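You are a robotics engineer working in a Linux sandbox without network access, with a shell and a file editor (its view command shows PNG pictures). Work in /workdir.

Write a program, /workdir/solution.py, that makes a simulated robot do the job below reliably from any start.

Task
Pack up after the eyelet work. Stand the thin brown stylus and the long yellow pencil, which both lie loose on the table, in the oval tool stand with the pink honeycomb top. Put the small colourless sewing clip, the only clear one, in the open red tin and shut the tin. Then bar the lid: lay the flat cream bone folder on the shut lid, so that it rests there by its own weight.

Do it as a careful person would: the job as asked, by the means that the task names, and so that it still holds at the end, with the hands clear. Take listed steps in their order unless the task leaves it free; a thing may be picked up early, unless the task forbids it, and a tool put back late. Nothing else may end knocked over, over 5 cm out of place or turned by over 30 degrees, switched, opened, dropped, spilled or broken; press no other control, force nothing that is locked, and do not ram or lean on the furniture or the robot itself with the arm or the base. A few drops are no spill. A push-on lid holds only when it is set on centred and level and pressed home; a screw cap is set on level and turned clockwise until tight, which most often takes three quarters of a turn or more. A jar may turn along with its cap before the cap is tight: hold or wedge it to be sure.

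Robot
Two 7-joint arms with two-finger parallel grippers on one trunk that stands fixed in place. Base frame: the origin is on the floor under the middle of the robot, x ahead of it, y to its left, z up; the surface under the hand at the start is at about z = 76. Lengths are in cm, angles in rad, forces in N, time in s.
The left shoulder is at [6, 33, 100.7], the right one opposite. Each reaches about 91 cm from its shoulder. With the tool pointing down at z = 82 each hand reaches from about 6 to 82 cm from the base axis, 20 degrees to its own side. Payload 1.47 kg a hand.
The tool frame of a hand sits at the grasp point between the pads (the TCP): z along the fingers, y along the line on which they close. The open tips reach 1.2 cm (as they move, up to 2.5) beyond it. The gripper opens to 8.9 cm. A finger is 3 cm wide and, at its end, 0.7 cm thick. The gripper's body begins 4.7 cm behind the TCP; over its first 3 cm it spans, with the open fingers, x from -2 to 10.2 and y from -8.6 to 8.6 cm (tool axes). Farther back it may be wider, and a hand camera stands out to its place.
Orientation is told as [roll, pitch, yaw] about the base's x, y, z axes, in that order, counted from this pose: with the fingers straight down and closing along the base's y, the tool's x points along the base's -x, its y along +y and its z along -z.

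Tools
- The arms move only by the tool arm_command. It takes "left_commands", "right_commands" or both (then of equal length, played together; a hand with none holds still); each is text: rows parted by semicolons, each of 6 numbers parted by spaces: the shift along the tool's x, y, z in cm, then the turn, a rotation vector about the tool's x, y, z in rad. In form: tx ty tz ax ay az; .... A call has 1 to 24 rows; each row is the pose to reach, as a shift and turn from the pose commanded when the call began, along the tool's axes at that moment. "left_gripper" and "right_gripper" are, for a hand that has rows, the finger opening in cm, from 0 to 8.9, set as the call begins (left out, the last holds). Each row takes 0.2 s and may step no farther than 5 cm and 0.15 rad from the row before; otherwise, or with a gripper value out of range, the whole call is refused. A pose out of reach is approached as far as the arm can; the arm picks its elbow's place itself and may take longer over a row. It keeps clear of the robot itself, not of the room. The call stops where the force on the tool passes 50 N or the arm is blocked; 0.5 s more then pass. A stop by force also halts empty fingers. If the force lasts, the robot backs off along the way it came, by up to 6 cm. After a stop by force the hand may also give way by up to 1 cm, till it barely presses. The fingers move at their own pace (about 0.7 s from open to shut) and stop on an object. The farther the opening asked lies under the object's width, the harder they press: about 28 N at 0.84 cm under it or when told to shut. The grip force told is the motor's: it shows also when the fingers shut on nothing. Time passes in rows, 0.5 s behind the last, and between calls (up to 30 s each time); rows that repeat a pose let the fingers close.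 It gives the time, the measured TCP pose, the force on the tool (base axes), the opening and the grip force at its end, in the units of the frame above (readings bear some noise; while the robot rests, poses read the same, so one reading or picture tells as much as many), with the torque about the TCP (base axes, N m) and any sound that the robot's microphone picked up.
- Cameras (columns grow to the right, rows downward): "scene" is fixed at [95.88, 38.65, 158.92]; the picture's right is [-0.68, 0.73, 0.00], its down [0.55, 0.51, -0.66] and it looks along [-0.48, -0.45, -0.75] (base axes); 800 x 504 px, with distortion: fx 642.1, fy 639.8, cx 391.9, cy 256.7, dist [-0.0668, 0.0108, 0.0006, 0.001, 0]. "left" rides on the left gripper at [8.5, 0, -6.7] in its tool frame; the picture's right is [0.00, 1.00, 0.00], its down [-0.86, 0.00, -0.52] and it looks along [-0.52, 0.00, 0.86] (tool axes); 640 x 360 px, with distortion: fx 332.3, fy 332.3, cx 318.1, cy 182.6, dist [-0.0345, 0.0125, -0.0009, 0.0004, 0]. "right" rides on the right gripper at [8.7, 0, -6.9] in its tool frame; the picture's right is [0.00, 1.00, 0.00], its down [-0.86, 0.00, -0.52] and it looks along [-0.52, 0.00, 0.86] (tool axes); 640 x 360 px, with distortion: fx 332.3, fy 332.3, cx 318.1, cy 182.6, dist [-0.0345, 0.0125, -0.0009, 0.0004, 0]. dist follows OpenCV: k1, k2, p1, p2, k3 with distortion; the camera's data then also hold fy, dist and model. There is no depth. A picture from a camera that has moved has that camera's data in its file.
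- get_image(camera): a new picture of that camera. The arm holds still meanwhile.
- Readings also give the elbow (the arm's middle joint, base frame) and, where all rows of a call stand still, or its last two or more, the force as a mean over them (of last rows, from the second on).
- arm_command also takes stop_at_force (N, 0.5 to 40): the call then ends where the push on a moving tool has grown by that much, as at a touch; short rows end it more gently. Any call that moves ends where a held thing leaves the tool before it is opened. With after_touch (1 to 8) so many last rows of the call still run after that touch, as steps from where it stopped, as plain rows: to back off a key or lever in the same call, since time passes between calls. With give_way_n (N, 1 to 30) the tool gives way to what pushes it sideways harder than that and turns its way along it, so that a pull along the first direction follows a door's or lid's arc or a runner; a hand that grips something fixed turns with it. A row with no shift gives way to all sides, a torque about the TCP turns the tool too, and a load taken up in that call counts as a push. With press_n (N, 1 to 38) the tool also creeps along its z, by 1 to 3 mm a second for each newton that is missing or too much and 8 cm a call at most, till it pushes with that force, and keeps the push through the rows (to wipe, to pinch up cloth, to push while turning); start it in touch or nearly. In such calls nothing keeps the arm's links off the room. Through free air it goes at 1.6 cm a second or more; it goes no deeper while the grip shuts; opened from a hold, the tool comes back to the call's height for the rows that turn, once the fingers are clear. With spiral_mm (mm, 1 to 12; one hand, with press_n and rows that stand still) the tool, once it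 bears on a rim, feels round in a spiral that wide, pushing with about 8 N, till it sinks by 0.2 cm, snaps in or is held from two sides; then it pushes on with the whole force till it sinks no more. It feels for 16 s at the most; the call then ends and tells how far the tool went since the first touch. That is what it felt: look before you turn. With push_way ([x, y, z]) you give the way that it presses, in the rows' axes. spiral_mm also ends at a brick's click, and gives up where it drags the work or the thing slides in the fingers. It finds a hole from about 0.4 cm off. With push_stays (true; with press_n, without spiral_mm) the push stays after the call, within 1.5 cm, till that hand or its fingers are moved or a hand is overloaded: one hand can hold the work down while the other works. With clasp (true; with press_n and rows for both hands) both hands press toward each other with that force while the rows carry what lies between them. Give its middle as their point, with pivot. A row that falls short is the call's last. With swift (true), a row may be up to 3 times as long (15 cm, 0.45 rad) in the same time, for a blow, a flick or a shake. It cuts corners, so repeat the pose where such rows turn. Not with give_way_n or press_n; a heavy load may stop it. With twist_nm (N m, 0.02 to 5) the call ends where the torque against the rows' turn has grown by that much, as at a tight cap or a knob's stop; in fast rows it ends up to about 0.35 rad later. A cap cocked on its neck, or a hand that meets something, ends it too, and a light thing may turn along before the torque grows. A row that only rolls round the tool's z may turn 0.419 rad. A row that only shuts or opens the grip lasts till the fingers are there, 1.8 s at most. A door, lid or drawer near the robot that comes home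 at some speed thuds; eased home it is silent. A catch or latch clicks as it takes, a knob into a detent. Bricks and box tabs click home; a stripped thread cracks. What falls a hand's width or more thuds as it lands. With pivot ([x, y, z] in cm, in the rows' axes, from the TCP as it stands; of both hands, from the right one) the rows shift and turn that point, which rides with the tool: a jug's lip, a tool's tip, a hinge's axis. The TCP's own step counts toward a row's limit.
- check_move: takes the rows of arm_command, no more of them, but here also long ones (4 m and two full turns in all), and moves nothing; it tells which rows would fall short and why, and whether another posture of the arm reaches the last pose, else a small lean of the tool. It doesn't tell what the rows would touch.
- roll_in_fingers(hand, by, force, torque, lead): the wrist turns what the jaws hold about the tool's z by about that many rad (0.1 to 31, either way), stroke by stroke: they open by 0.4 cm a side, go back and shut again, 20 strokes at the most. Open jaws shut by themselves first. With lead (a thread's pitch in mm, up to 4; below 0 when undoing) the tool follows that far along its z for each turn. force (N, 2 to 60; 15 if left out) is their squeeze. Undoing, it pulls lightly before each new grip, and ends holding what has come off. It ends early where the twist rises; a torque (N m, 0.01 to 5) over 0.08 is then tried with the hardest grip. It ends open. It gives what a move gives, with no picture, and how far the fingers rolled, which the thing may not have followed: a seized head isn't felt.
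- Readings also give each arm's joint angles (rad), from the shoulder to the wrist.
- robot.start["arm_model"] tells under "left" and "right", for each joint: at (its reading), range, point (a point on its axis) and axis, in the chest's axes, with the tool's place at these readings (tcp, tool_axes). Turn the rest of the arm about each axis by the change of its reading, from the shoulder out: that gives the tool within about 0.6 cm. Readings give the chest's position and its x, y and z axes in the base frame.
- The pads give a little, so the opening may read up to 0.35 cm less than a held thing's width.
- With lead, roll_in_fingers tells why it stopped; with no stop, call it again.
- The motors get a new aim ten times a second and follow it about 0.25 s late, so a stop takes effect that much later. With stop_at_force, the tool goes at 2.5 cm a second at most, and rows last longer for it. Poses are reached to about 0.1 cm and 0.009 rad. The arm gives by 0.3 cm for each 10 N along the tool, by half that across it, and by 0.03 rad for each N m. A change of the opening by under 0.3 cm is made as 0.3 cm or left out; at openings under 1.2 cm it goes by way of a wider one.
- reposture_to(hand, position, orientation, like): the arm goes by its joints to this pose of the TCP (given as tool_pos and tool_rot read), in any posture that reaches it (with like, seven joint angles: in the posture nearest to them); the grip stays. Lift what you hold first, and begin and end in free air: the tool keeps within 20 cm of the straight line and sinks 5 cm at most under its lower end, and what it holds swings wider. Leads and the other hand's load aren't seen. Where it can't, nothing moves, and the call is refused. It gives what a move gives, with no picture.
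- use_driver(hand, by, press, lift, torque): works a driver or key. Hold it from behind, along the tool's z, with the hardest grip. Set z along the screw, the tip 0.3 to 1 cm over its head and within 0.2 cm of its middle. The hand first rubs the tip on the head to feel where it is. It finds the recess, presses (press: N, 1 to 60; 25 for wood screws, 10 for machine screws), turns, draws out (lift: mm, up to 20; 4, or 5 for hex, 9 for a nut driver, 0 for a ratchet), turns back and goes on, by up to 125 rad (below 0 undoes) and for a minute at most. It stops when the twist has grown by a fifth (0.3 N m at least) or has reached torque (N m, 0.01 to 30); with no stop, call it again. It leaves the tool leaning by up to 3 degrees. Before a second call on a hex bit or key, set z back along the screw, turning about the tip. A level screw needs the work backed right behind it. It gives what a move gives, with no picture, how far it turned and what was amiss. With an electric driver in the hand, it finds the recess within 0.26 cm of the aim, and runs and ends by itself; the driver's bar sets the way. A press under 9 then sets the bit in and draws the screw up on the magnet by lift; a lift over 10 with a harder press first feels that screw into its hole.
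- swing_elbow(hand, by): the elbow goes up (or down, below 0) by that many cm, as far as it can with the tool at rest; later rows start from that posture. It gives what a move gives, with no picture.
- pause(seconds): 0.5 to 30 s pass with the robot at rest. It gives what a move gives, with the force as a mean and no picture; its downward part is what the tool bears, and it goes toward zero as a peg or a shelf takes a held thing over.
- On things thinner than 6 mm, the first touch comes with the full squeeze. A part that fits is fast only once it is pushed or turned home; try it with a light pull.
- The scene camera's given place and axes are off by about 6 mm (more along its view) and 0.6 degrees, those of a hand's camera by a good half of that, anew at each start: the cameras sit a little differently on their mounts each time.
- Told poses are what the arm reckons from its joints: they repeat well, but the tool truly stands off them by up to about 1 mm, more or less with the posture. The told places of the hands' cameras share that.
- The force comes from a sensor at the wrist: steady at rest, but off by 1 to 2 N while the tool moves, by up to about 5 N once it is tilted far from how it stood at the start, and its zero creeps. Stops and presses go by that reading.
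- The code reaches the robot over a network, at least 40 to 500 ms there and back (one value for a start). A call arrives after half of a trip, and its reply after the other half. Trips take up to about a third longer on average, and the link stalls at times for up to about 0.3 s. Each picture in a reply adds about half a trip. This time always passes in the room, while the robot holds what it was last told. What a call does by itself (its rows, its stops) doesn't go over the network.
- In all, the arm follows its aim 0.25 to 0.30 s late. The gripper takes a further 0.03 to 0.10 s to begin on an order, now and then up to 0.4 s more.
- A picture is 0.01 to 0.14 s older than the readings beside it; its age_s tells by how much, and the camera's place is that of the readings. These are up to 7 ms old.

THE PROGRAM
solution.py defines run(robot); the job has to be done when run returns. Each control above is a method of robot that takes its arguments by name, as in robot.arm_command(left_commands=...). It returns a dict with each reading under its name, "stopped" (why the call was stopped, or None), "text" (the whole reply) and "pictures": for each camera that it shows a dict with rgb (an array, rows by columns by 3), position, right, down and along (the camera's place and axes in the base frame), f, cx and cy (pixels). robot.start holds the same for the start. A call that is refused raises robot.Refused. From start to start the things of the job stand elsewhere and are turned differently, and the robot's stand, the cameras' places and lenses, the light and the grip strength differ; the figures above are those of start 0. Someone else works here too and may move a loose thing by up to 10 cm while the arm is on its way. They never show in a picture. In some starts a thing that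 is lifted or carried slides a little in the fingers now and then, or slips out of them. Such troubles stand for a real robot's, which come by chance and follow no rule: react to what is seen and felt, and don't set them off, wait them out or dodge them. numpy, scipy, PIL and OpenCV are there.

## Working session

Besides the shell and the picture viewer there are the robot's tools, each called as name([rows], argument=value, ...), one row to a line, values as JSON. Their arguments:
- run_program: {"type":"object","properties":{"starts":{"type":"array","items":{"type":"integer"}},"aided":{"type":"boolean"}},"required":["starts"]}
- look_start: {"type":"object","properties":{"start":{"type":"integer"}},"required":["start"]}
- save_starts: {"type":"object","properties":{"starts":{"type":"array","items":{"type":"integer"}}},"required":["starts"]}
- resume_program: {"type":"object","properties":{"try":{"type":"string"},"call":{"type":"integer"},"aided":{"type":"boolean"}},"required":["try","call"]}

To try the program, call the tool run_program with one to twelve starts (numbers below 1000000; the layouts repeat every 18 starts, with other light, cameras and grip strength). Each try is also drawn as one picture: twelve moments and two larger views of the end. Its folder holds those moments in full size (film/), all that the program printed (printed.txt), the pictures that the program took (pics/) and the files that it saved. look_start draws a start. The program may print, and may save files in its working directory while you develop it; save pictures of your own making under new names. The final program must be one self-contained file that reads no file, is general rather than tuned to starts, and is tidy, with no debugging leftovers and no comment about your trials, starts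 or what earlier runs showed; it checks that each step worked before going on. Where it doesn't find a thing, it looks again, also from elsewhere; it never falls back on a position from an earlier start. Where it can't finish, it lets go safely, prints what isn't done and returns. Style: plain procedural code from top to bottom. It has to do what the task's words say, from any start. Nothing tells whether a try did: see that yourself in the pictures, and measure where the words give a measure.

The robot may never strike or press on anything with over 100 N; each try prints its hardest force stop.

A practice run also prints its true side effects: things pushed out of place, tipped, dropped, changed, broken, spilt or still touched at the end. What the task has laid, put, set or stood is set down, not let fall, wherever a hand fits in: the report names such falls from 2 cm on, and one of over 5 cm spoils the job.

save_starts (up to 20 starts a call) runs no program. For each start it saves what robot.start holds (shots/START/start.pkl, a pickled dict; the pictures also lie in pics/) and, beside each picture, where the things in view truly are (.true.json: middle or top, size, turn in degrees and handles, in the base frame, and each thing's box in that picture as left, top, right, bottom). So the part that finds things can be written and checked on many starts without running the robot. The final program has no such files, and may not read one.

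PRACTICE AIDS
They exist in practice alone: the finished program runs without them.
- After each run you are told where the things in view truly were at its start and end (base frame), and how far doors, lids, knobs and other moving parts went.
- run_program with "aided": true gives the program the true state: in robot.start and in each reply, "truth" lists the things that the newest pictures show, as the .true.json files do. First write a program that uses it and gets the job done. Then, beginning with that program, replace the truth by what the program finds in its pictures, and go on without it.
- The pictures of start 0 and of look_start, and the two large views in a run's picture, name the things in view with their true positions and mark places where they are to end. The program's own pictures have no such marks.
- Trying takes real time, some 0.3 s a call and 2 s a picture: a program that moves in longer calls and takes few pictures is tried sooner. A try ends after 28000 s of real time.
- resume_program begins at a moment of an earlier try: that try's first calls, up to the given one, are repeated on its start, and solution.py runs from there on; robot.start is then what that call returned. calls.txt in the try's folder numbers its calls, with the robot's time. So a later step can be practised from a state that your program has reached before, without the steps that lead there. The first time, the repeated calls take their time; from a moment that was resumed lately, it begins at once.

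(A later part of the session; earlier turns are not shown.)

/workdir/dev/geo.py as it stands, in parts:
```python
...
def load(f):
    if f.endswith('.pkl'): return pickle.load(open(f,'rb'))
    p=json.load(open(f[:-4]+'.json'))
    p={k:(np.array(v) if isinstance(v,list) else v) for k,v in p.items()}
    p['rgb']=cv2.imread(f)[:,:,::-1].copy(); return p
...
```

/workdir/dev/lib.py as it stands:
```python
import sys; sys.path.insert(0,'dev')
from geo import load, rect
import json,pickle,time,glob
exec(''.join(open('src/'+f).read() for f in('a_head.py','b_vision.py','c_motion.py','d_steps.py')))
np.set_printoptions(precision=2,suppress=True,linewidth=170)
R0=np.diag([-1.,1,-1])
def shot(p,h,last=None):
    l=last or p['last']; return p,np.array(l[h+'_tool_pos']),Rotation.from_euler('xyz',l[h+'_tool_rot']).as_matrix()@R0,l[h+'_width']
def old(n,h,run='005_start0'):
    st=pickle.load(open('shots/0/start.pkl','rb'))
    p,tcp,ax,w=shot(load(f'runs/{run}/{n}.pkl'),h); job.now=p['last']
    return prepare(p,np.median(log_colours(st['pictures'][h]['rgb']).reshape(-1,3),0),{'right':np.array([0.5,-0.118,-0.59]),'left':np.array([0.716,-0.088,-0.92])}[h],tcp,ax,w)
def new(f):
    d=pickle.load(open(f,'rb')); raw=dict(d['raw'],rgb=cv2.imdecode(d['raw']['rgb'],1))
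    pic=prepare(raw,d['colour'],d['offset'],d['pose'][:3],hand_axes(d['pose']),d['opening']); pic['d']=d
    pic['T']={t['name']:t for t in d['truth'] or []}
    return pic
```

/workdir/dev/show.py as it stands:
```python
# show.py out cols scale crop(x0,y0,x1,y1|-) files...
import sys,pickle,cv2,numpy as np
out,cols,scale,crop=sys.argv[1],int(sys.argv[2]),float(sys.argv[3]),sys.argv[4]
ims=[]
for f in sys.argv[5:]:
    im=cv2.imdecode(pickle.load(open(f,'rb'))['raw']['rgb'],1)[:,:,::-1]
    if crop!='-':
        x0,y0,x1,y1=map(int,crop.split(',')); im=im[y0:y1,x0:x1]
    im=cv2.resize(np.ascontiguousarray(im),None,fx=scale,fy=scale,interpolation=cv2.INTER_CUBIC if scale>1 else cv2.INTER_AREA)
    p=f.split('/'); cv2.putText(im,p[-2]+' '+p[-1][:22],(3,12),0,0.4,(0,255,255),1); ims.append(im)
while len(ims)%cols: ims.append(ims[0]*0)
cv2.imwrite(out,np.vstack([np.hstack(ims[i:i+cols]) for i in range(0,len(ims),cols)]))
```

View /workdir/dev/m0.png

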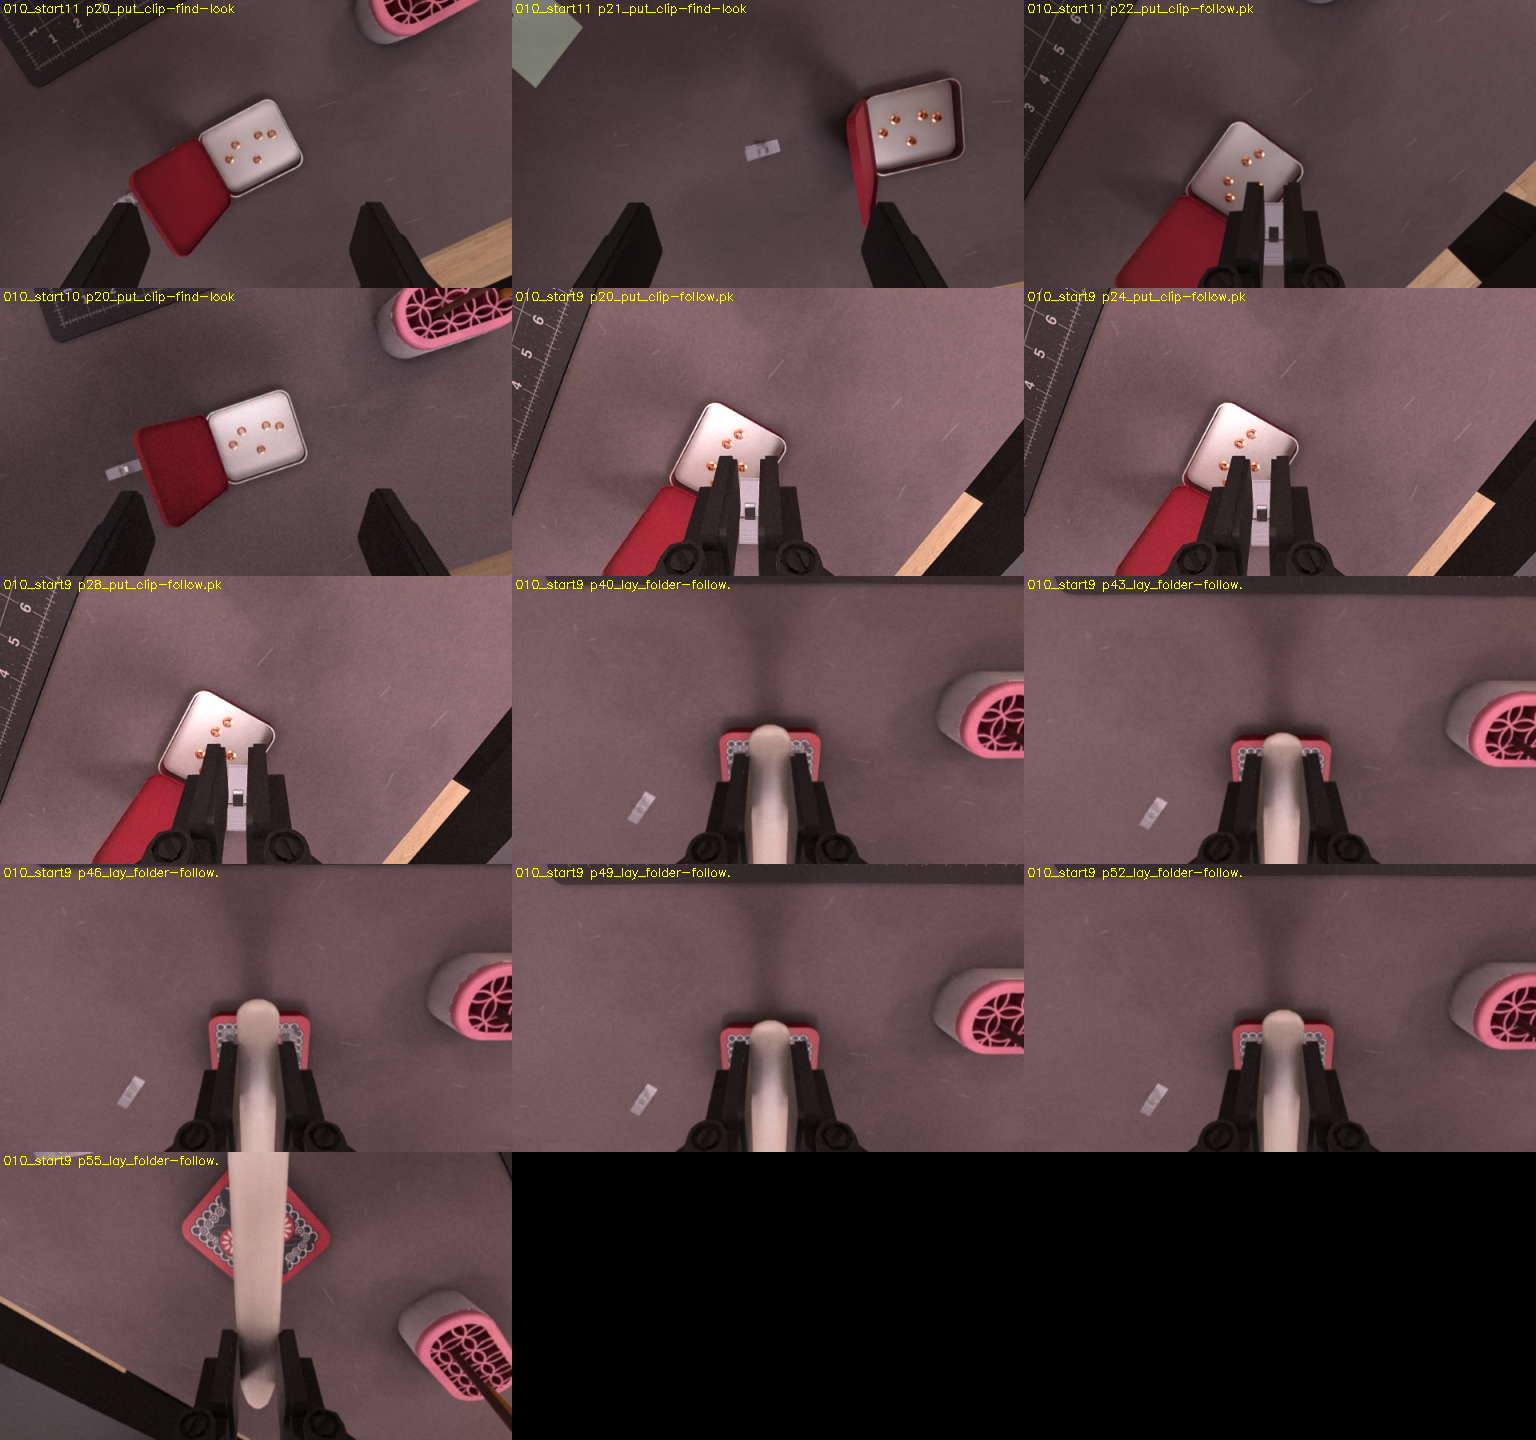

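```bash
cd /workdir; f(){ grep -n "$2" -B$3 -A$4 runs/010_start$1/printed.txt | sed -e 's/ J \[[^]]*\]//' | cut -c1-210 | head -$5; echo; }; f 7 "MOVED sewing clip \[51" 7 6 22; f 4 "MOVED sewing clip \[51" 5 3 12;  f 7 "MOVED embossing" 16 3 24; f 4 "MOVED embossing" 12 2 18; f 10 "MOVED embossing stylus \[64.6" 12 2 18
```

```text
189-   215.1 put_clip/find/look/travel/move l 1 [49.82 17.36 88.23 -0.34  0.31 -0.11] w 8.88 F [-0.3, 0.2, -0.5]   
190-  PIC p19_put_clip-find-look offset [-0.05 -0.07  0.43] real 480
191-     match ('clip', array([50.93, 17.07,  1.6 ]), 0.97)
192-     recognise ('clip', array([50.93, 17.07,  1.6 ]), ([51.0, 17.0, 76.3], -90.0, 0))
193-     plan ('left', (0, 0, 0.15), array([48.69,  3.27,  6.93]))
194-   216.7 put_clip/pinch/travel/move l 1 [49.88 17.36 89.4  -0.34  0.31 -0.11] w 8.88 F [-0.6, 0.4, -0.5]   
195-   221.3 put_clip/pinch/travel/move l 20 [50.91 18.23 89.35  1.6  -0.    0.15] w 2.35 F [0.0, 0.7, 0.8]   
196:  MOVED sewing clip [51.0, 17.0, 76.3] -90.0 -> [43.0, 16.9, 76.3] -35.0 0
197-   224.7 put_clip/pinch/travel/move l 3 [50.88 18.22 82.76  1.59 -0.01  0.15] w 2.35 F [-0.1, 0.5, 0.9]   
198-  MOVED sewing clip [43.0, 16.9, 76.3] -35.0 -> [42.3, 16.9, 76.3] -32.0 0
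199-   226.5 put_clip/pinch/lower/move l 2 [50.88 18.1  79.71  1.6  -0.    0.14] w 2.35 F [0.2, 0.5, 0.9]   
200-   228.3 put_clip/pinch/lower/move l 7 [50.9  18.18 78.73  1.6  -0.    0.14] w 2.35 F [0.4, 0.1, 1.2] stopped in row  
201-     lower 0.01
202-   229.6 put_clip/pinch/set_opening l 1 [50.9  18.17 78.73  1.6  -0.    0.15] w 0.0 F [0.3, 0.6, 1.0]   

246-     match ('clip', array([50.87, 32.1 ,  1.65]), 0.95)
247-     recognise ('clip', array([50.87, 32.1 ,  1.65]), ([51.0, 32.0, 76.3], -87.0, 0))
248-     plan ('left', (0, 3.141592653589793, 0.3), array([48.82, 21.84,  2.36]))
249-   337.5 put_clip/pinch/travel/move l 1 [50.34 32.04 89.29 -0.02  0.28 -0.  ] w 8.85 F [-0.3, -0.1, -0.4]   
250-   341.7 put_clip/pinch/travel/move l 16 [50.98 31.44 89.34 -1.49  0.03 -0.3 ] w 2.4 F [-0.7, 0.6, -0.7]   
251:  MOVED sewing clip [51.0, 32.0, 76.3] -87.0 -> [44.4, 33.7, 76.3] -48.0 0
252-   345.3 put_clip/pinch/travel/move l 3 [50.8  31.34 82.77 -1.49  0.02 -0.3 ] w 2.4 F [-0.2, 0.4, -0.4]   
253-   347.4 put_clip/pinch/lower/move l 1 [50.92 31.44 79.85 -1.49  0.02 -0.3 ] w 2.4 F [-0.3, 0.8, -0.6]   
254-   349.7 put_clip/pinch/lower/move l 7 [51.   31.32 78.82 -1.49  0.03 -0.3 ] w 2.4 F [-0.3, 0.2, 0.3] stopped in row  

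146-     lower -0.17
147-  PIC p14_stand_rod-raise_rod-gauge_rod offset [-0.7   0.31  0.  ] real 383
148-     held_rod_end (array([310.73,  99.07]), ([41.1, -22.9, 83.5], 160.0, 1))
149-     rod_tip (array([4.84, 0.  , 8.3 ]), array([ 41.11, -22.9 ,  76.  ]))
150-     rod_tip (array([4.84, 0.  , 8.3 ]), array([ 41.11, -22.9 ,  76.  ]))
151-     rod_tip (array([4.84, 0.  , 8.3 ]), array([ 41.11, -22.9 ,  76.  ]))
152-   176.1 stand_rod/insert_rod/travel/move r 4 [ 40.21 -25.32  90.11  -1.93   0.27   0.75] w 0.72 F [-1.2, 1.0, 0.3]   ([41.0, -22.9, 88.3], 160.0, 1)
153-   179.2 stand_rod/insert_rod/travel/move r 8 [ 53.96 -18.47  90.28  -1.93   0.27   0.74] w 0.72 F [-1.2, 1.0, 0.2]   ([54.8, -16.2, 88.5], 159.0, 1)
154-   180.1 stand_rod/insert_rod/travel/move r 1 [ 53.99 -18.38  89.58  -1.93   0.27   0.74] w 0.72 F [-1.0, 1.0, 0.4]   ([54.8, -16.0, 87.8], 159.0, 1)
155-  PIC p15_stand_rod-insert_rod offset [-0.7   0.31  0.  ] real 399
156-     held_rod_end (array([310.27,  98.86]), ([54.8, -16.1, 87.8], 159.0, 1))
157-     fit_lattice (array([ 55.03, -13.09,   1.57]), -0.16, 0.87)
158-     fit_lattice (array([ 55.12, -12.82,   1.57]), 0.0, 0.87)
159-     rod_tip (array([4.56, 0.  , 8.58]), array([ 41.25, -22.53,  76.  ]))
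160-   181.8 stand_rod/insert_rod/move r 1 [ 53.9  -18.76  89.3   -1.92   0.27   0.75] w 0.72 F [-1.1, 1.1, 0.2]   ([54.7, -16.4, 87.5], 160.0, 1)
161-   185.9 stand_rod/insert_rod/move r 20 [ 53.86 -18.72  85.66  -1.92   0.27   0.75] w 0.72 F [-0.7, 1.1, 1.2] stopped in row  ([54.7, -16.4, 83.9], 160.0, 1)
162:  MOVED embossing stylus [54.6, -10.4, 82.9] 170.0 -> [56.2, -10.0, 82.3] 161.0 26
163-   187.5 stand_rod/insert_rod/rest_rod/move r 5 [ 53.99 -18.2   86.04  -1.93   0.26   0.71] w 0.72 F [-1.2, 0.6, 0.2]   ([54.8, -15.9, 84.2], 160.0, 2)
164-   188.9 stand_rod/insert_rod/rest_rod/lower/move r 4 [ 54.05 -18.18  85.76  -1.93   0.26   0.71] w 0.72 F [-1.1, 0.9, 0.8] stopped in row  ([54.8, -15.9, 83.9], 160.0, 2)
165-     lower 0.0

86-   124.7 stand_rod/insert_rod/travel/move r 6 [55.05  2.   89.92 -1.36 -0.18  0.83] w 0.55 F [-0.8, 0.4, 0.2]   ([54.5, 4.6, 87.3], -156.0, 3)
87-   125.9 stand_rod/insert_rod/travel/move r 1 [55.22  1.95 89.52 -1.36 -0.18  0.83] w 0.55 F [-0.9, 0.4, 0.2]   ([54.7, 4.6, 86.9], -156.0, 3)
88-  PIC p09_stand_rod-insert_rod offset [ 0.71  0.14 -0.67] real 284
89-     held_rod_end (array([314.42, 133.13]), ([54.7, 4.6, 86.9], -156.0, 3))
90-     fit_lattice (array([54.91,  1.65,  1.56]), -0.23, 0.9)
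91-     fit_lattice (array([54.84,  1.98,  1.57]), 0.03, 0.96)
92-     rod_tip (array([ 4.72, -0.  ,  8.37]), array([40.87,  8.59, 76.01]))
93-   128.1 stand_rod/insert_rod/move r 1 [55.11  1.08 89.11 -1.35 -0.18  0.83] w 0.55 F [-1.2, 0.2, -0.1]   ([54.6, 3.7, 86.5], -156.0, 3)
94-   132.4 stand_rod/insert_rod/move r 20 [55.25  1.09 85.49 -1.35 -0.18  0.83] w 0.55 F [-0.5, 0.2, 0.6] stopped in row  ([54.7, 3.7, 82.9], -156.0, 4)
95-   134.6 stand_rod/insert_rod/rest_rod/move r 6 [55.08  1.71 85.8  -1.35 -0.18  0.8 ] w 0.55 F [-0.8, 0.0, 0.0]   ([54.5, 4.2, 83.1], -156.0, 1)
96-   136.2 stand_rod/insert_rod/rest_rod/lower/move r 3 [55.15  1.68 85.57 -1.35 -0.18  0.8 ] w 0.55 F [-0.7, 0.2, 0.5] stopped in row  ([54.6, 4.2, 82.9], -156.0, 1)
97-     lower -0.03
98:  MOVED embossing stylus [54.6, 4.2, 82.9] -156.0 -> [55.2, 3.2, 82.7] -159.0 14
99-   137.5 stand_rod/let_go/set_opening r 1 [55.14  1.68 85.57 -1.35 -0.18  0.8 ] w 1.88 F [-0.9, 0.2, 0.1]   
100:  MOVED embossing stylus [55.2, 3.2, 82.7] -159.0 -> [55.3, 2.7, 82.3] -158.0 25
101-   139.7 stand_rod/move r 5 [56.34 -4.23 87.52 -1.35 -0.18  0.8 ] w 1.88 F [-0.7, 0.3, 0.1]   
102-   141.2 rod_stands/look/travel/move r 3 [56.32 -4.24 96.34 -1.36 -0.17  0.8 ] w 1.88 F [-0.7, -0.3, 0.2]   

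86-   101.3 stand_rod/insert_rod/travel/move r 8 [64.87 -3.08 89.88 -1.52 -0.04  0.86] w 0.55 F [0.0, 0.6, 0.1]   ([64.7, -0.4, 87.3], 175.0, 4)
87-   102.2 stand_rod/insert_rod/travel/move r 1 [64.71 -3.29 89.47 -1.51 -0.04  0.87] w 0.55 F [0.1, 0.4, 0.3]   ([64.6, -0.6, 86.9], 175.0, 4)
88-  PIC p09_stand_rod-insert_rod offset [ 0.57 -0.1  -0.25] real 222
89-     held_rod_end (array([319.17, 134.58]), ([64.6, -0.5, 86.9], 175.0, 4))
90-     fit_lattice (array([64.92, -3.25,  1.57]), -0.22, 0.89)
91-     fit_lattice (array([64.91, -2.92,  1.57]), 0.03, 0.96)
92-     rod_tip (array([4.69, 0.  , 8.43]), array([48.99,  3.73, 76.01]))
93-   103.8 stand_rod/insert_rod/move r 1 [64.76 -4.06 89.05 -1.52 -0.04  0.86] w 0.55 F [-0.3, 0.5, 0.2]   ([64.6, -1.4, 86.5], 175.0, 4)
94-   108.0 stand_rod/insert_rod/move r 20 [64.82 -4.08 85.45 -1.52 -0.04  0.86] w 0.55 F [-0.1, 0.6, 1.0] stopped in row  ([64.7, -1.3, 82.9], 175.0, 5)
95-   109.8 stand_rod/insert_rod/rest_rod/move r 6 [64.78 -3.47 85.84 -1.52 -0.04  0.83] w 0.55 F [-0.2, 0.6, -0.1]   ([64.6, -0.9, 83.2], 175.0, 3)
96-   111.1 stand_rod/insert_rod/rest_rod/lower/move r 4 [64.76 -3.46 85.55 -1.52 -0.04  0.83] w 0.55 F [-0.1, 0.6, 0.9] stopped in row  ([64.6, -0.8, 82.9], 175.0, 3)
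97-     lower -0.01
98:  MOVED embossing stylus [64.6, -0.8, 82.9] 175.0 -> [64.9, -2.3, 82.4] 173.0 24
99-   112.2 stand_rod/let_go/set_opening r 1 [64.75 -3.46 85.55 -1.52 -0.04  0.83] w 1.87 F [-0.4, 0.4, 0.2]   
100-   113.9 stand_rod/move r 5 [65.02 -9.45 87.57 -1.52 -0.04  0.83] w 1.87 F [-0.3, 0.3, 0.5]   
```

```bash
cd /workdir; for s in 1 9 10 14 8; do ls runs/010_start$s/*rod_stands* | tr '\n' ' '; echo; done; grep "Trouble\|Done\|Not done\|MOVED\|clip_at_tin\|standing_rod" runs/010_start14/printed.txt | cut -c1-200 | tail -n +5
```

```text
runs/010_start1/p09_rod_stands-look.pkl runs/010_start1/p10_rod_stands-look.pkl runs/010_start1/p17_rod_stands-look.pkl runs/010_start1/p18_rod_stands-look.pkl runs/010_start1/p40_rod_stands-look.pkl runs/010_start1/p41_rod_stands-look.pkl runs/010_start1/p47_rod_stands-look.pkl runs/010_start1/p48_rod_stands-look.pkl runs/010_start1/p65_rod_stands-look.pkl runs/010_start1/p66_rod_stands-look.pkl runs/010_start1/p67_rod_stands-look.pkl runs/010_start1/p68_rod_stands-look.pkl 
runs/010_start9/p09_rod_stands-look.pkl runs/010_start9/p10_rod_stands-look.pkl runs/010_start9/p16_rod_stands-look.pkl runs/010_start9/p17_rod_stands-look.pkl runs/010_start9/p57_rod_stands-look.pkl runs/010_start9/p58_rod_stands-look.pkl runs/010_start9/p59_rod_stands-look.pkl runs/010_start9/p60_rod_stands-look.pkl runs/010_start9/p71_rod_stands-look.pkl runs/010_start9/p72_rod_stands-look.pkl 
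runs/010_start10/p10_rod_stands-look.pkl runs/010_start10/p11_rod_stands-look.pkl runs/010_start10/p18_rod_stands-look.pkl runs/010_start10/p19_rod_stands-look.pkl runs/010_start10/p27_rod_stands-look.pkl runs/010_start10/p28_rod_stands-look.pkl runs/010_start10/p40_rod_stands-look.pkl runs/010_start10/p41_rod_stands-look.pkl runs/010_start10/p42_rod_stands-look.pkl runs/010_start10/p43_rod_stands-look.pkl 
runs/010_start14/p09_rod_stands-look.pkl runs/010_start14/p10_rod_stands-look.pkl runs/010_start14/p16_rod_stands-look.pkl runs/010_start14/p17_rod_stands-look.pkl runs/010_start14/p30_rod_stands-look.pkl runs/010_start14/p31_rod_stands-look.pkl runs/010_start14/p42_rod_stands-look.pkl runs/010_start14/p43_rod_stands-look.pkl runs/010_start14/p44_rod_stands-look.pkl runs/010_start14/p45_rod_stands-look.pkl 
runs/010_start8/p09_rod_stands-look.pkl runs/010_start8/p10_rod_stands-look.pkl runs/010_start8/p16_rod_stands-look.pkl runs/010_start8/p17_rod_stands-look.pkl runs/010_start8/p34_rod_stands-look.pkl runs/010_start8/p35_rod_stands-look.pkl runs/010_start8/p36_rod_stands-look.pkl runs/010_start8/p37_rod_stands-look.pkl 
     clip_at_tin (None, ([46.0, 12.0, 76.3], -90.0, 0))
  MOVED sewing clip [43.8, -1.9, 77.4] -142.0 -> [43.8, -1.9, 76.4] -142.0 0
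     clip_at_tin ((array([-1.76,  1.12,  2.23]), True), ([43.8, -1.9, 76.4], -142.0, 0))
Done: put the clip in the tin
Done: shut the tin
  MOVED bone folder [68.7, -26.3, 76.5] -174.0 -> [68.5, -24.9, 76.5] -174.0 5
Trouble: the fingers didn't get the folder
Done: lay the folder on the lid
     standing_rod ('stylus', (array([ 50.11, -20.82,  79.4 ]), array([ 50.71, -20.22,  89.4 ]), np.float32(0.2143755)), ([49.3, -15.4, 82.9], 167.0, 5))
Trouble: the stylus wasn't found
     standing_rod ('stylus', (array([ 49.08, -15.73,  79.4 ]), array([ 48.88, -14.73,  89.4 ]), np.float32(0.7084232)), ([49.3, -15.4, 82.9], 167.0, 5))
     standing_rod ('pencil', (array([ 49.83, -20.56,  79.4 ]), array([ 50.07, -20.32,  91.4 ]), np.float32(0.95234644)), ([50.0, -20.8, 83.9], 139.0, 4))
```

```bash
cd /workdir; R=runs/010_start; python dev/show.py dev/m0.png 2 1 - ${R}1/p40* ${R}1/p41* ${R}14/p30* ${R}14/p31* ${R}9/p59* ${R}9/p60* ${R}10/p27* ${R}10/p28*
```

```text
(no output)
```

View /workdir/dev/m0.png

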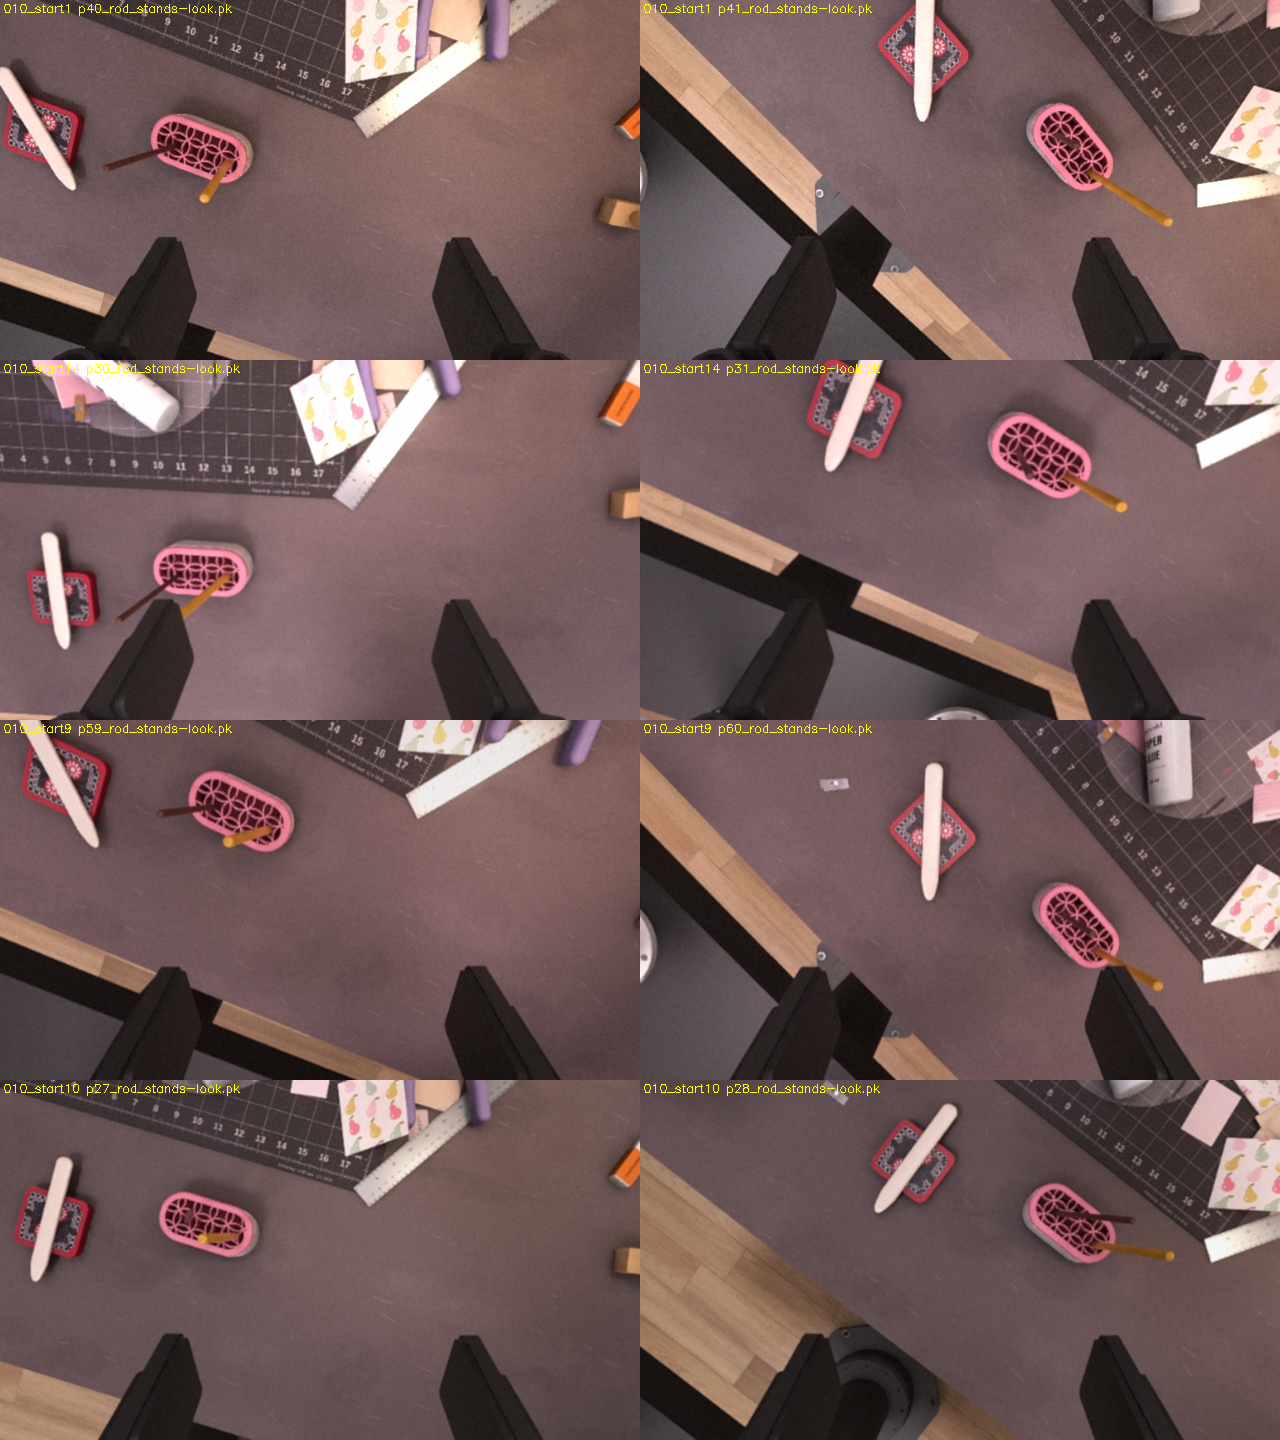

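```bash
cd /workdir; for s in 13 14 12 2; do echo == $s; grep -n "lay_folder\|Trouble\|MOVED bone" -A1 runs/010_start$s/printed.txt | sed -e 's/ J \[[^]]*\]//' | grep -v "^--" | awk '/lay_folder/{f=1} f' | cut -c1-200 | grep -v "travel/move\|match" | head -32; done; for s in 1 2 4 6 7 9 10 12 13 14; do grep -A4 "PIC.*lay_folder-find" runs/010_start$s/printed.txt | grep plan | head -2 | sed "s/^/$s/" ; done
```

```text
== 13
230:  PIC p22_lay_folder-find-look offset [-0.01  0.16 -0.48] real 559
237:   275.6 lay_folder/pinch/lower/move r 2 [ 80.6  -26.48  80.1    0.1    0.3    0.04] w 3.27 F [0.3, 0.1, 0.1]   
238:   277.7 lay_folder/pinch/lower/move r 8 [ 80.65 -26.46  78.91   0.11   0.3    0.03] w 3.27 F [0.1, 0.3, 0.5] stopped in row  
239-     lower -0.14
240:   279.1 lay_folder/pinch/set_opening r 1 [ 80.66 -26.5   79.     0.11   0.3    0.03] w 1.85 F [0.1, -0.1, 1.4]   
241:   280.5 lay_folder/pinch/move r 4 [ 80.71 -26.54  80.43   0.11   0.3    0.03] w 1.85 F [0.2, 0.1, -0.3]   ([83.7, -26.2, 78.0], -175.0, 1)
244:  PIC p23_lay_folder-follow offset [-0.01  0.16 -0.48] real 706
247:   289.6 lay_folder/lower/move r 2 [57.34 -0.21 80.98  0.01  0.3   0.01] w 1.85 F [0.1, 0.0, -0.2]   ([60.3, -0.2, 78.5], 180.0, 1)
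248:   291.6 lay_folder/lower/move r 7 [57.42 -0.17 80.02  0.01  0.3  -0.  ] w 1.85 F [0.2, -0.1, 0.1] stopped in row  ([60.3, -0.1, 77.5], 180.0, 0)
249-     lower 0.02
250:   292.7 lay_folder/let_go/set_opening r 1 [57.42 -0.17 80.02  0.01  0.3  -0.  ] w 3.2 F [0.0, 0.0, -0.1]   
== 14
246:  PIC p24_lay_folder-find-look offset [-0.    0.26 -0.49] real 618
252:  PIC p25_lay_folder-find-look offset [-0.    0.26 -0.49] real 625
258:   307.8 lay_folder/pinch/lower/move r 1 [ 71.6  -25.88  79.77   0.11   0.    -0.  ] w 3.26 F [0.8, 0.0, 0.2]   
259:   309.4 lay_folder/pinch/lower/move r 8 [ 71.58 -25.87  79.13   0.11   0.    -0.01] w 3.26 F [0.1, 0.5, 0.4] stopped in row  
260-     lower 0.41
261:   310.7 lay_folder/pinch/set_opening r 1 [ 71.62 -25.89  79.28   0.11   0.     0.  ] w 0.0 F [0.4, 0.5, 2.6]   
262:  MOVED bone folder [68.7, -26.3, 76.5] -174.0 -> [68.5, -24.9, 76.5] -174.0 5
263:   312.0 lay_folder/pinch/set_opening r 1 [ 71.57 -25.85  79.27   0.11   0.     0.  ] w 3.2 F [0.6, -0.2, 3.5]   
264:Trouble: the fingers didn't get the folder
276:  PIC p27_lay_folder-find-look offset [-0.    0.26 -0.49] real 682
282:   337.6 lay_folder/pinch/lower/move r 1 [ 67.66 -25.03  79.72   0.12   0.     0.  ] w 3.23 F [0.3, 0.4, -0.4]   
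283:   339.5 lay_folder/pinch/lower/move r 7 [ 67.67 -24.99  78.71   0.12   0.     0.  ] w 3.23 F [0.4, 0.4, -0.1] stopped in row  
284-     lower -0.01
285:   340.8 lay_folder/pinch/set_opening r 1 [ 67.67 -25.02  78.76   0.12   0.     0.  ] w 1.84 F [0.4, 0.3, -0.2]   
286:   342.2 lay_folder/pinch/move r 4 [ 67.67 -24.98  80.2    0.12   0.     0.  ] w 1.84 F [0.1, 0.3, -0.6]   ([68.3, -24.9, 78.0], -173.0, 2)
289:  PIC p28_lay_folder-follow offset [-0.    0.26 -0.49] real 722
292:   351.1 lay_folder/lower/move r 3 [45.17 -0.02 80.64 -0.   -0.    0.  ] w 1.84 F [0.3, 0.4, -0.4]   ([45.9, -0.1, 78.5], 180.0, 2)
293:   352.9 lay_folder/lower/move r 7 [45.2   0.03 79.89 -0.   -0.    0.  ] w 1.84 F [0.3, 0.5, 0.3] stopped in row  ([45.9, 0.0, 77.7], 180.0, 2)
294-     lower 0.22
295:   354.0 lay_folder/let_go/set_opening r 1 [45.19  0.02 79.84 -0.01  0.   -0.  ] w 3.2 F [0.3, 0.6, 0.9]   
358:Trouble: the stylus wasn't found
== 12
245:  PIC p24_lay_folder-find-look offset [ 0.55 -0.23 -0.38] real 628
252:   324.9 lay_folder/pinch/lower/move r 1 [ 80.61 -26.48  80.14   0.1    0.3    0.04] w 3.29 F [0.3, 0.2, 0.2]   
253:   327.2 lay_folder/pinch/lower/move r 8 [ 80.55 -26.6   78.88   0.11   0.3    0.03] w 3.29 F [0.0, 0.2, 0.3] stopped in row  
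254-     lower -0.17
255:   329.4 lay_folder/pinch/set_opening r 1 [ 80.56 -26.6   78.93   0.11   0.3    0.03] w 1.84 F [0.0, 0.1, 1.7]   
256:   331.0 lay_folder/pinch/move r 4 [ 80.54 -26.59  80.31   0.11   0.3    0.03] w 1.84 F [0.4, 0.1, -0.2]   ([83.6, -26.2, 77.9], -174.0, 1)
258:  MOVED bone folder [83.5, -26.2, 83.6] -174.0 -> [79.1, -21.3, 76.5] -158.0 180
260:Trouble: the folder slipped out of the fingers
272:  PIC p26_lay_folder-find-look offset [ 0.55 -0.23 -0.38] real 694
278:  PIC p27_lay_folder-find-look offset [ 0.55 -0.23 -0.38] real 706
285:   375.1 lay_folder/pinch/lower/move r 1 [ 79.31 -21.3   80.15   0.39   0.28   0.11] w 3.29 F [0.0, 0.0, 0.1]   
286:   377.4 lay_folder/pinch/lower/move r 8 [ 79.35 -21.3   78.9    0.4    0.28   0.12] w 3.29 F [0.2, 0.3, 0.6] stopped in row  
287-     lower -0.15
288:   379.4 lay_folder/pinch/set_opening r 1 [ 79.37 -21.34  78.95   0.39   0.28   0.12] w 1.84 F [-0.1, -0.1, 2.0]   
289:   381.0 lay_folder/pinch/move r 4 [ 79.33 -21.33  80.24   0.39   0.28   0.12] w 1.84 F [0.7, 0.0, -0.4]   ([79.1, -21.3, 77.8], -158.0, 179)
292:  PIC p28_lay_folder-follow offset [ 0.55 -0.23 -0.38] real 767
295:   391.1 lay_folder/lower/move r 2 [60.23 -0.03 81.09  0.79  0.21  0.21] w 1.84 F [0.0, -0.1, 0.0]   ([60.0, -0.1, 78.6], -135.0, 175)
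296:   393.4 lay_folder/lower/move r 7 [60.26 -0.02 79.99  0.79  0.22  0.21] w 1.84 F [0.1, -0.4, 1.2] stopped in row  ([60.1, -0.1, 77.5], -135.0, 179)
297-     lower -0.01
298:   394.6 lay_folder/let_go/set_opening r 1 [60.26 -0.01 79.98  0.79  0.22  0.21] w 3.19 F [0.1, 0.1, 0.1]   
== 2
242:  PIC p24_lay_folder-find-look offset [-0.1   0.06  0.12] real 600
249:   284.4 lay_folder/pinch/lower/move r 2 [ 77.41 -10.73  80.     0.1    0.3    0.03] w 3.28 F [-0.4, -0.3, 0.3]   
250:   286.4 lay_folder/pinch/lower/move r 7 [ 77.36 -10.75  78.94   0.11   0.3    0.04] w 3.28 F [-0.1, -0.2, 0.5] stopped in row  
251-     lower -0.11
252:   287.4 lay_folder/pinch/set_opening r 1 [ 77.39 -10.73  79.06   0.11   0.3    0.04] w 1.84 F [-0.5, -0.3, 2.5]   
253:   288.8 lay_folder/pinch/move r 4 [ 77.31 -10.72  80.41   0.11   0.3    0.04] w 1.84 F [-0.6, 0.3, -0.7]   ([73.5, -11.1, 77.9], -174.0, 1)
256:  PIC p25_lay_folder-follow offset [-0.1   0.06  0.12] real 648
259:Trouble: the tin isn't where it was
277:  PIC p27_lay_folder-find-look offset [-0.1   0.06  0.12] real 714
284:   332.5 lay_folder/pinch/lower/move r 1 [ 76.84 -10.64  80.05   0.1    0.3    0.02] w 3.28 F [-0.2, -0.1, 0.1]   
285:   334.4 lay_folder/pinch/lower/move r 7 [ 76.85 -10.65  78.95   0.1    0.3    0.03] w 3.28 F [-0.3, -0.1, 0.6] stopped in row  
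286-     lower -0.1
287:   335.7 lay_folder/pinch/set_opening r 1 [ 76.83 -10.62  79.01   0.1    0.3    0.03] w 1.84 F [-0.7, -0.5, 2.1]   
288:   337.1 lay_folder/pinch/move r 4 [ 76.86 -10.61  80.42   0.1    0.3    0.03] w 1.84 F [0.1, 0.0, -0.6]   ([73.6, -10.9, 78.0], -174.0, 1)
290:  MOVED bone folder [73.6, -10.9, 83.1] -174.0 -> [63.9, 7.3, 76.5] 180.0 180
292:Trouble: the folder slipped out of the fingers
305:  PIC p29_lay_folder-find-look offset [ 0.39  0.23 -0.07] real 783
311:  PIC p30_lay_folder-find-look offset [ 0.39  0.23 -0.07] real 791
318:   378.3 lay_folder/pinch/lower/move l 2 [64.18  7.31 79.77 -0.01 -0.   -0.  ] w 3.28 F [-0.2, 0.1, 0.1]   
319:   380.3 lay_folder/pinch/lower/move l 8 [64.17  7.29 78.64 -0.01 -0.   -0.  ] w 3.28 F [-0.6, 0.3, 0.9] stopped in row  
320-     lower -0.08
321:   381.3 lay_folder/pinch/set_opening l 1 [64.18  7.28 78.72 -0.01 -0.   -0.  ] w 1.84 F [-0.4, 0.9, 1.9]   
322:   382.7 lay_folder/pinch/move l 4 [64.19  7.32 80.11 -0.01 -0.   -0.  ] w 1.84 F [-0.6, 0.1, 0.2]   ([63.9, 7.3, 77.9], 179.0, 179)
325:  PIC p31_lay_folder-follow offset [ 0.39  0.23 -0.07] real 837
328:   389.8 lay_folder/lower/move l 2 [50.67 14.96 80.75  0.   -0.    0.  ] w 1.84 F [-0.4, 0.1, 0.1]   ([50.4, 15.0, 78.5], -180.0, 179)
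329:   391.7 lay_folder/lower/move l 7 [50.68 14.95 79.82 -0.    0.    0.  ] w 1.84 F [-0.9, 0.6, 1.2] stopped in row  ([50.4, 14.9, 77.6], 180.0, 179)
330-     lower 0.15
331:   392.7 lay_folder/let_go/set_opening l 1 [50.76 14.97 79.8  -0.    0.    0.  ] w 3.2 F [-0.2, 0.1, 0.3]   
1     plan ('right', (np.float64(3.5), 3.141592653589793, 0), array([45.  , 15.07,  3.93]))
2     plan ('right', (np.float64(3.0), 0, 0.3), array([49.95, 15.01,  6.27]))
2     plan ('right', (np.float64(2.5), 0, 0.3), array([50.03, 14.91,  6.28]))
4     plan ('right', (np.float64(3.5), 3.141592653589793, 0.15), array([49.93, 20.  ,  3.91]))
6     plan ('right', (np.float64(3.5), 3.141592653589793, 0), array([49.99,  9.97,  3.93]))
7     plan ('right', (np.float64(3.5), 3.141592653589793, 0), array([49.87,  5.1 ,  3.93]))
9     plan ('right', (np.float64(3.0), 0, 0.15), array([45.03, 15.05,  6.28]))
9     plan ('right', (np.float64(-3.5), 3.141592653589793, 0.15), array([45.18, 14.98,  3.14]))
10     plan ('right', (np.float64(3.5), 3.141592653589793, 0.45), array([60.01, 15.07,  3.15]))
12     plan ('right', (np.float64(3.5), 3.141592653589793, 0.3), array([59.98, -0.27,  3.14]))
12     plan ('right', (np.float64(-0.5), 0, 0.3), array([60.01, -0.28,  7.07]))
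13     plan ('right', (np.float64(3.5), 3.141592653589793, 0.3), array([60.12, -0.05,  3.15]))
14     plan ('right', (np.float64(-3.0), 3.141592653589793, 0), array([45.07, -0.03,  3.13]))
14     plan ('right', (np.float64(0.0), 3.141592653589793, 0), array([45.08, -0.02,  3.13]))
```

```bash
cd /workdir; R=runs/010_start; python dev/show.py dev/m0.png 2 1 - $(ls ${R}13/*lay_folder-find* | head -1) $(ls ${R}14/*lay_folder-find* | head -2) $(ls ${R}9/*lay_folder-find* | sed -n '1p;3p;6p')
```

```text
(no output)
```

View /workdir/dev/m0.png

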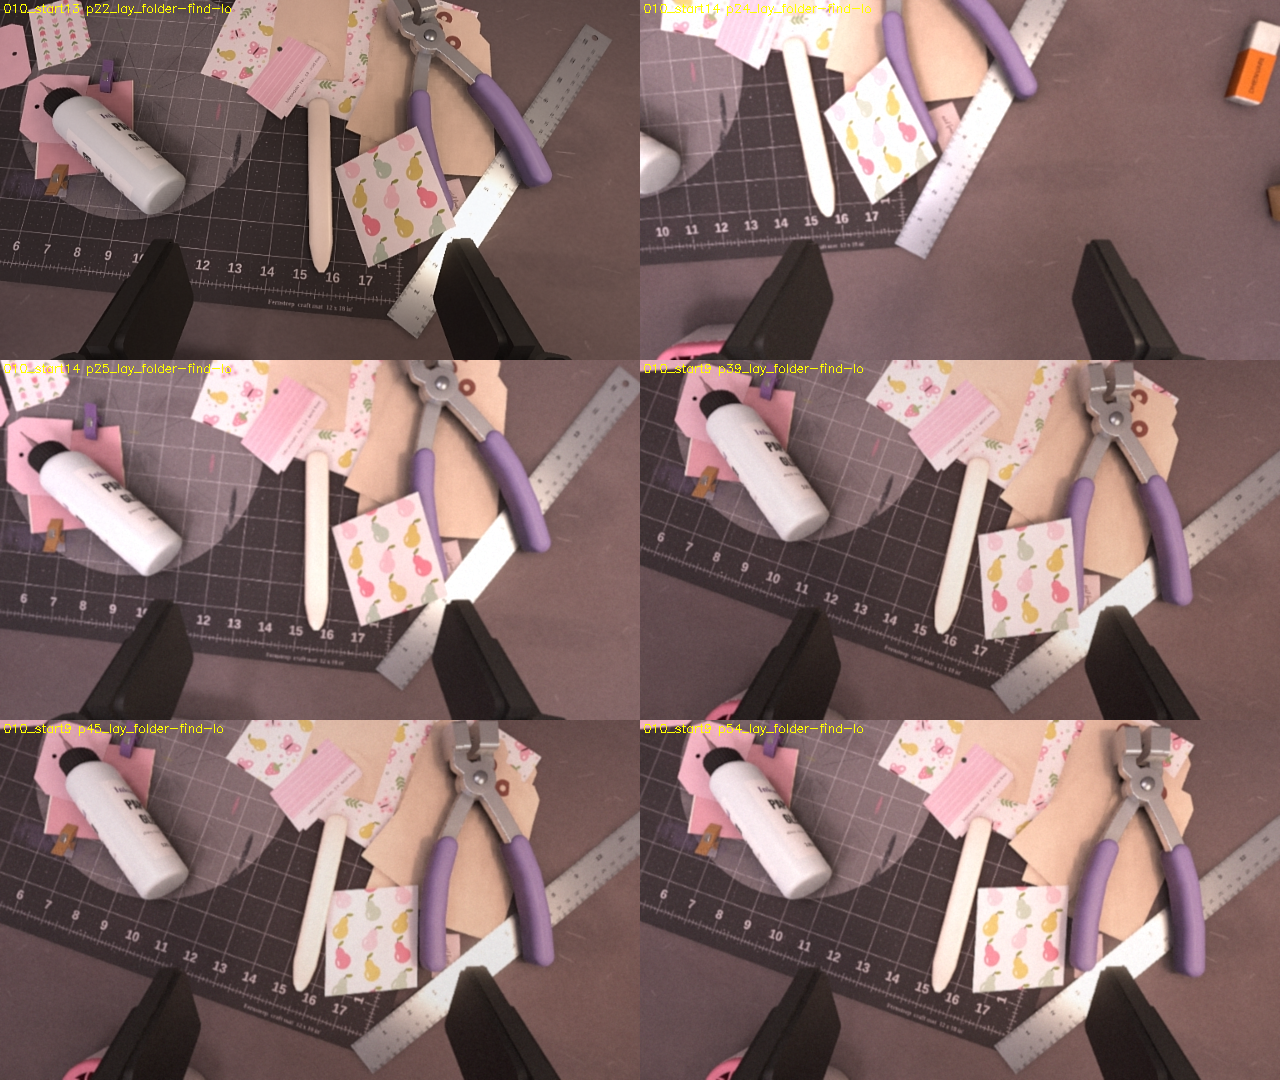

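```bash
cd /workdir; ls runs/010_start13/film runs/010_start13/pics | head -40; cat > dev/t15.py <<'E'
exec(open('dev/lib.py').read())
import sys
for f in sorted(glob.glob('runs/%s/p*.pkl'%sys.argv[1])):
    d=pickle.load(open(f,'rb'))
    print(f.split('/')[-1][:28],[(t['name'],t['centre'],t.get('yaw'),t.get('tilt')) for t in d['truth'] if any(w in t['name'] for w in sys.argv[2:])])
E
python dev/t15.py 010_start13 pear | tail -12; python dev/t15.py 010_start9 pear | tail -32 | cut -c1-120 | uniq -f1
```

```text
runs/010_start13/film:
00_0s.png
01_19s.png
02_46s.png
03_65s.png
04_84s.png
05_105s.png
06_136s.png
07_164s.png
08_193s.png
09_229s.png
10_274s.png
11_317s.png

runs/010_start13/pics:
000_left.json
000_left.png
000_right.json
000_right.png
000_scene.json
000_scene.png
007_left.json
007_left.png
011_right.json
011_right.png
013_right.json
013_right.png
016_right.json
016_right.png
018_right.json
018_right.png
035_right.json
035_right.png
050_right.json
050_right.png
055_right.json
055_right.png
067_right.json
067_right.png
069_right.json
p17_rod_stands-look.pkl []
p18_put_clip-find-look.pkl []
p19_clip_in_tin-find-look.pk []
p20_shut_tin-find-look.pkl []
p21_tin_is_shut-look.pkl []
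p22_lay_folder-find-look.pkl [('pear card', [82.5, -31.8, 77.6], 23.0, 22)]
p23_lay_folder-follow.pkl []
p24_folder_on_lid-look.pkl []
p25_rod_stands-look.pkl [('pear card', [82.3, -31.6, 76.4], 14.0, 2)]
p26_rod_stands-look.pkl []
p27_rod_stands-look.pkl [('pear card', [82.3, -31.6, 76.4], 14.0, 2)]
p28_rod_stands-look.pkl []
p41_folder_on_lid-look.pkl []
p42_lay_folder-find-look.pkl [('pear card', [67.4, -16.7, 77.5], 22.0, 21)]
p43_lay_folder-follow.pkl []
p45_lay_folder-find-look.pkl [('pear card', [67.1, -15.9, 76.5], 18.0, 5)]
p46_lay_folder-follow.pkl []
p48_lay_folder-find-look.pkl [('pear card', [67.0, -16.0, 76.5], 16.0, 3)]
p49_lay_folder-follow.pkl []
p51_lay_folder-find-look.pkl [('pear card', [67.1, -16.2, 76.4], 16.0, 2)]
p52_lay_folder-follow.pkl []
p54_lay_folder-find-look.pkl [('pear card', [67.4, -16.4, 76.4], 16.0, 2)]
p55_lay_folder-follow.pkl []
p57_rod_stands-look.pkl [('pear card', [67.3, -16.6, 76.4], 15.0, 2)]
p58_rod_stands-look.pkl []
p59_rod_stands-look.pkl [('pear card', [67.3, -16.7, 76.4], 15.0, 2)]
p60_rod_stands-look.pkl []
p61_stand_rod-find-look.pkl [('pear card', [67.3, -16.8, 76.3], 14.0, 2)]
p62_stand_rod-find-guesses-l []
p63_stand_rod-find-look.pkl [('pear card', [67.4, -16.9, 76.4], 13.0, 2)]
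p67_stand_rod-find-guesses-l []
p69_stand_rod-find-guesses-l [('pear card', [67.4, -16.9, 76.4], 13.0, 2)]
p72_rod_stands-look.pkl []
```

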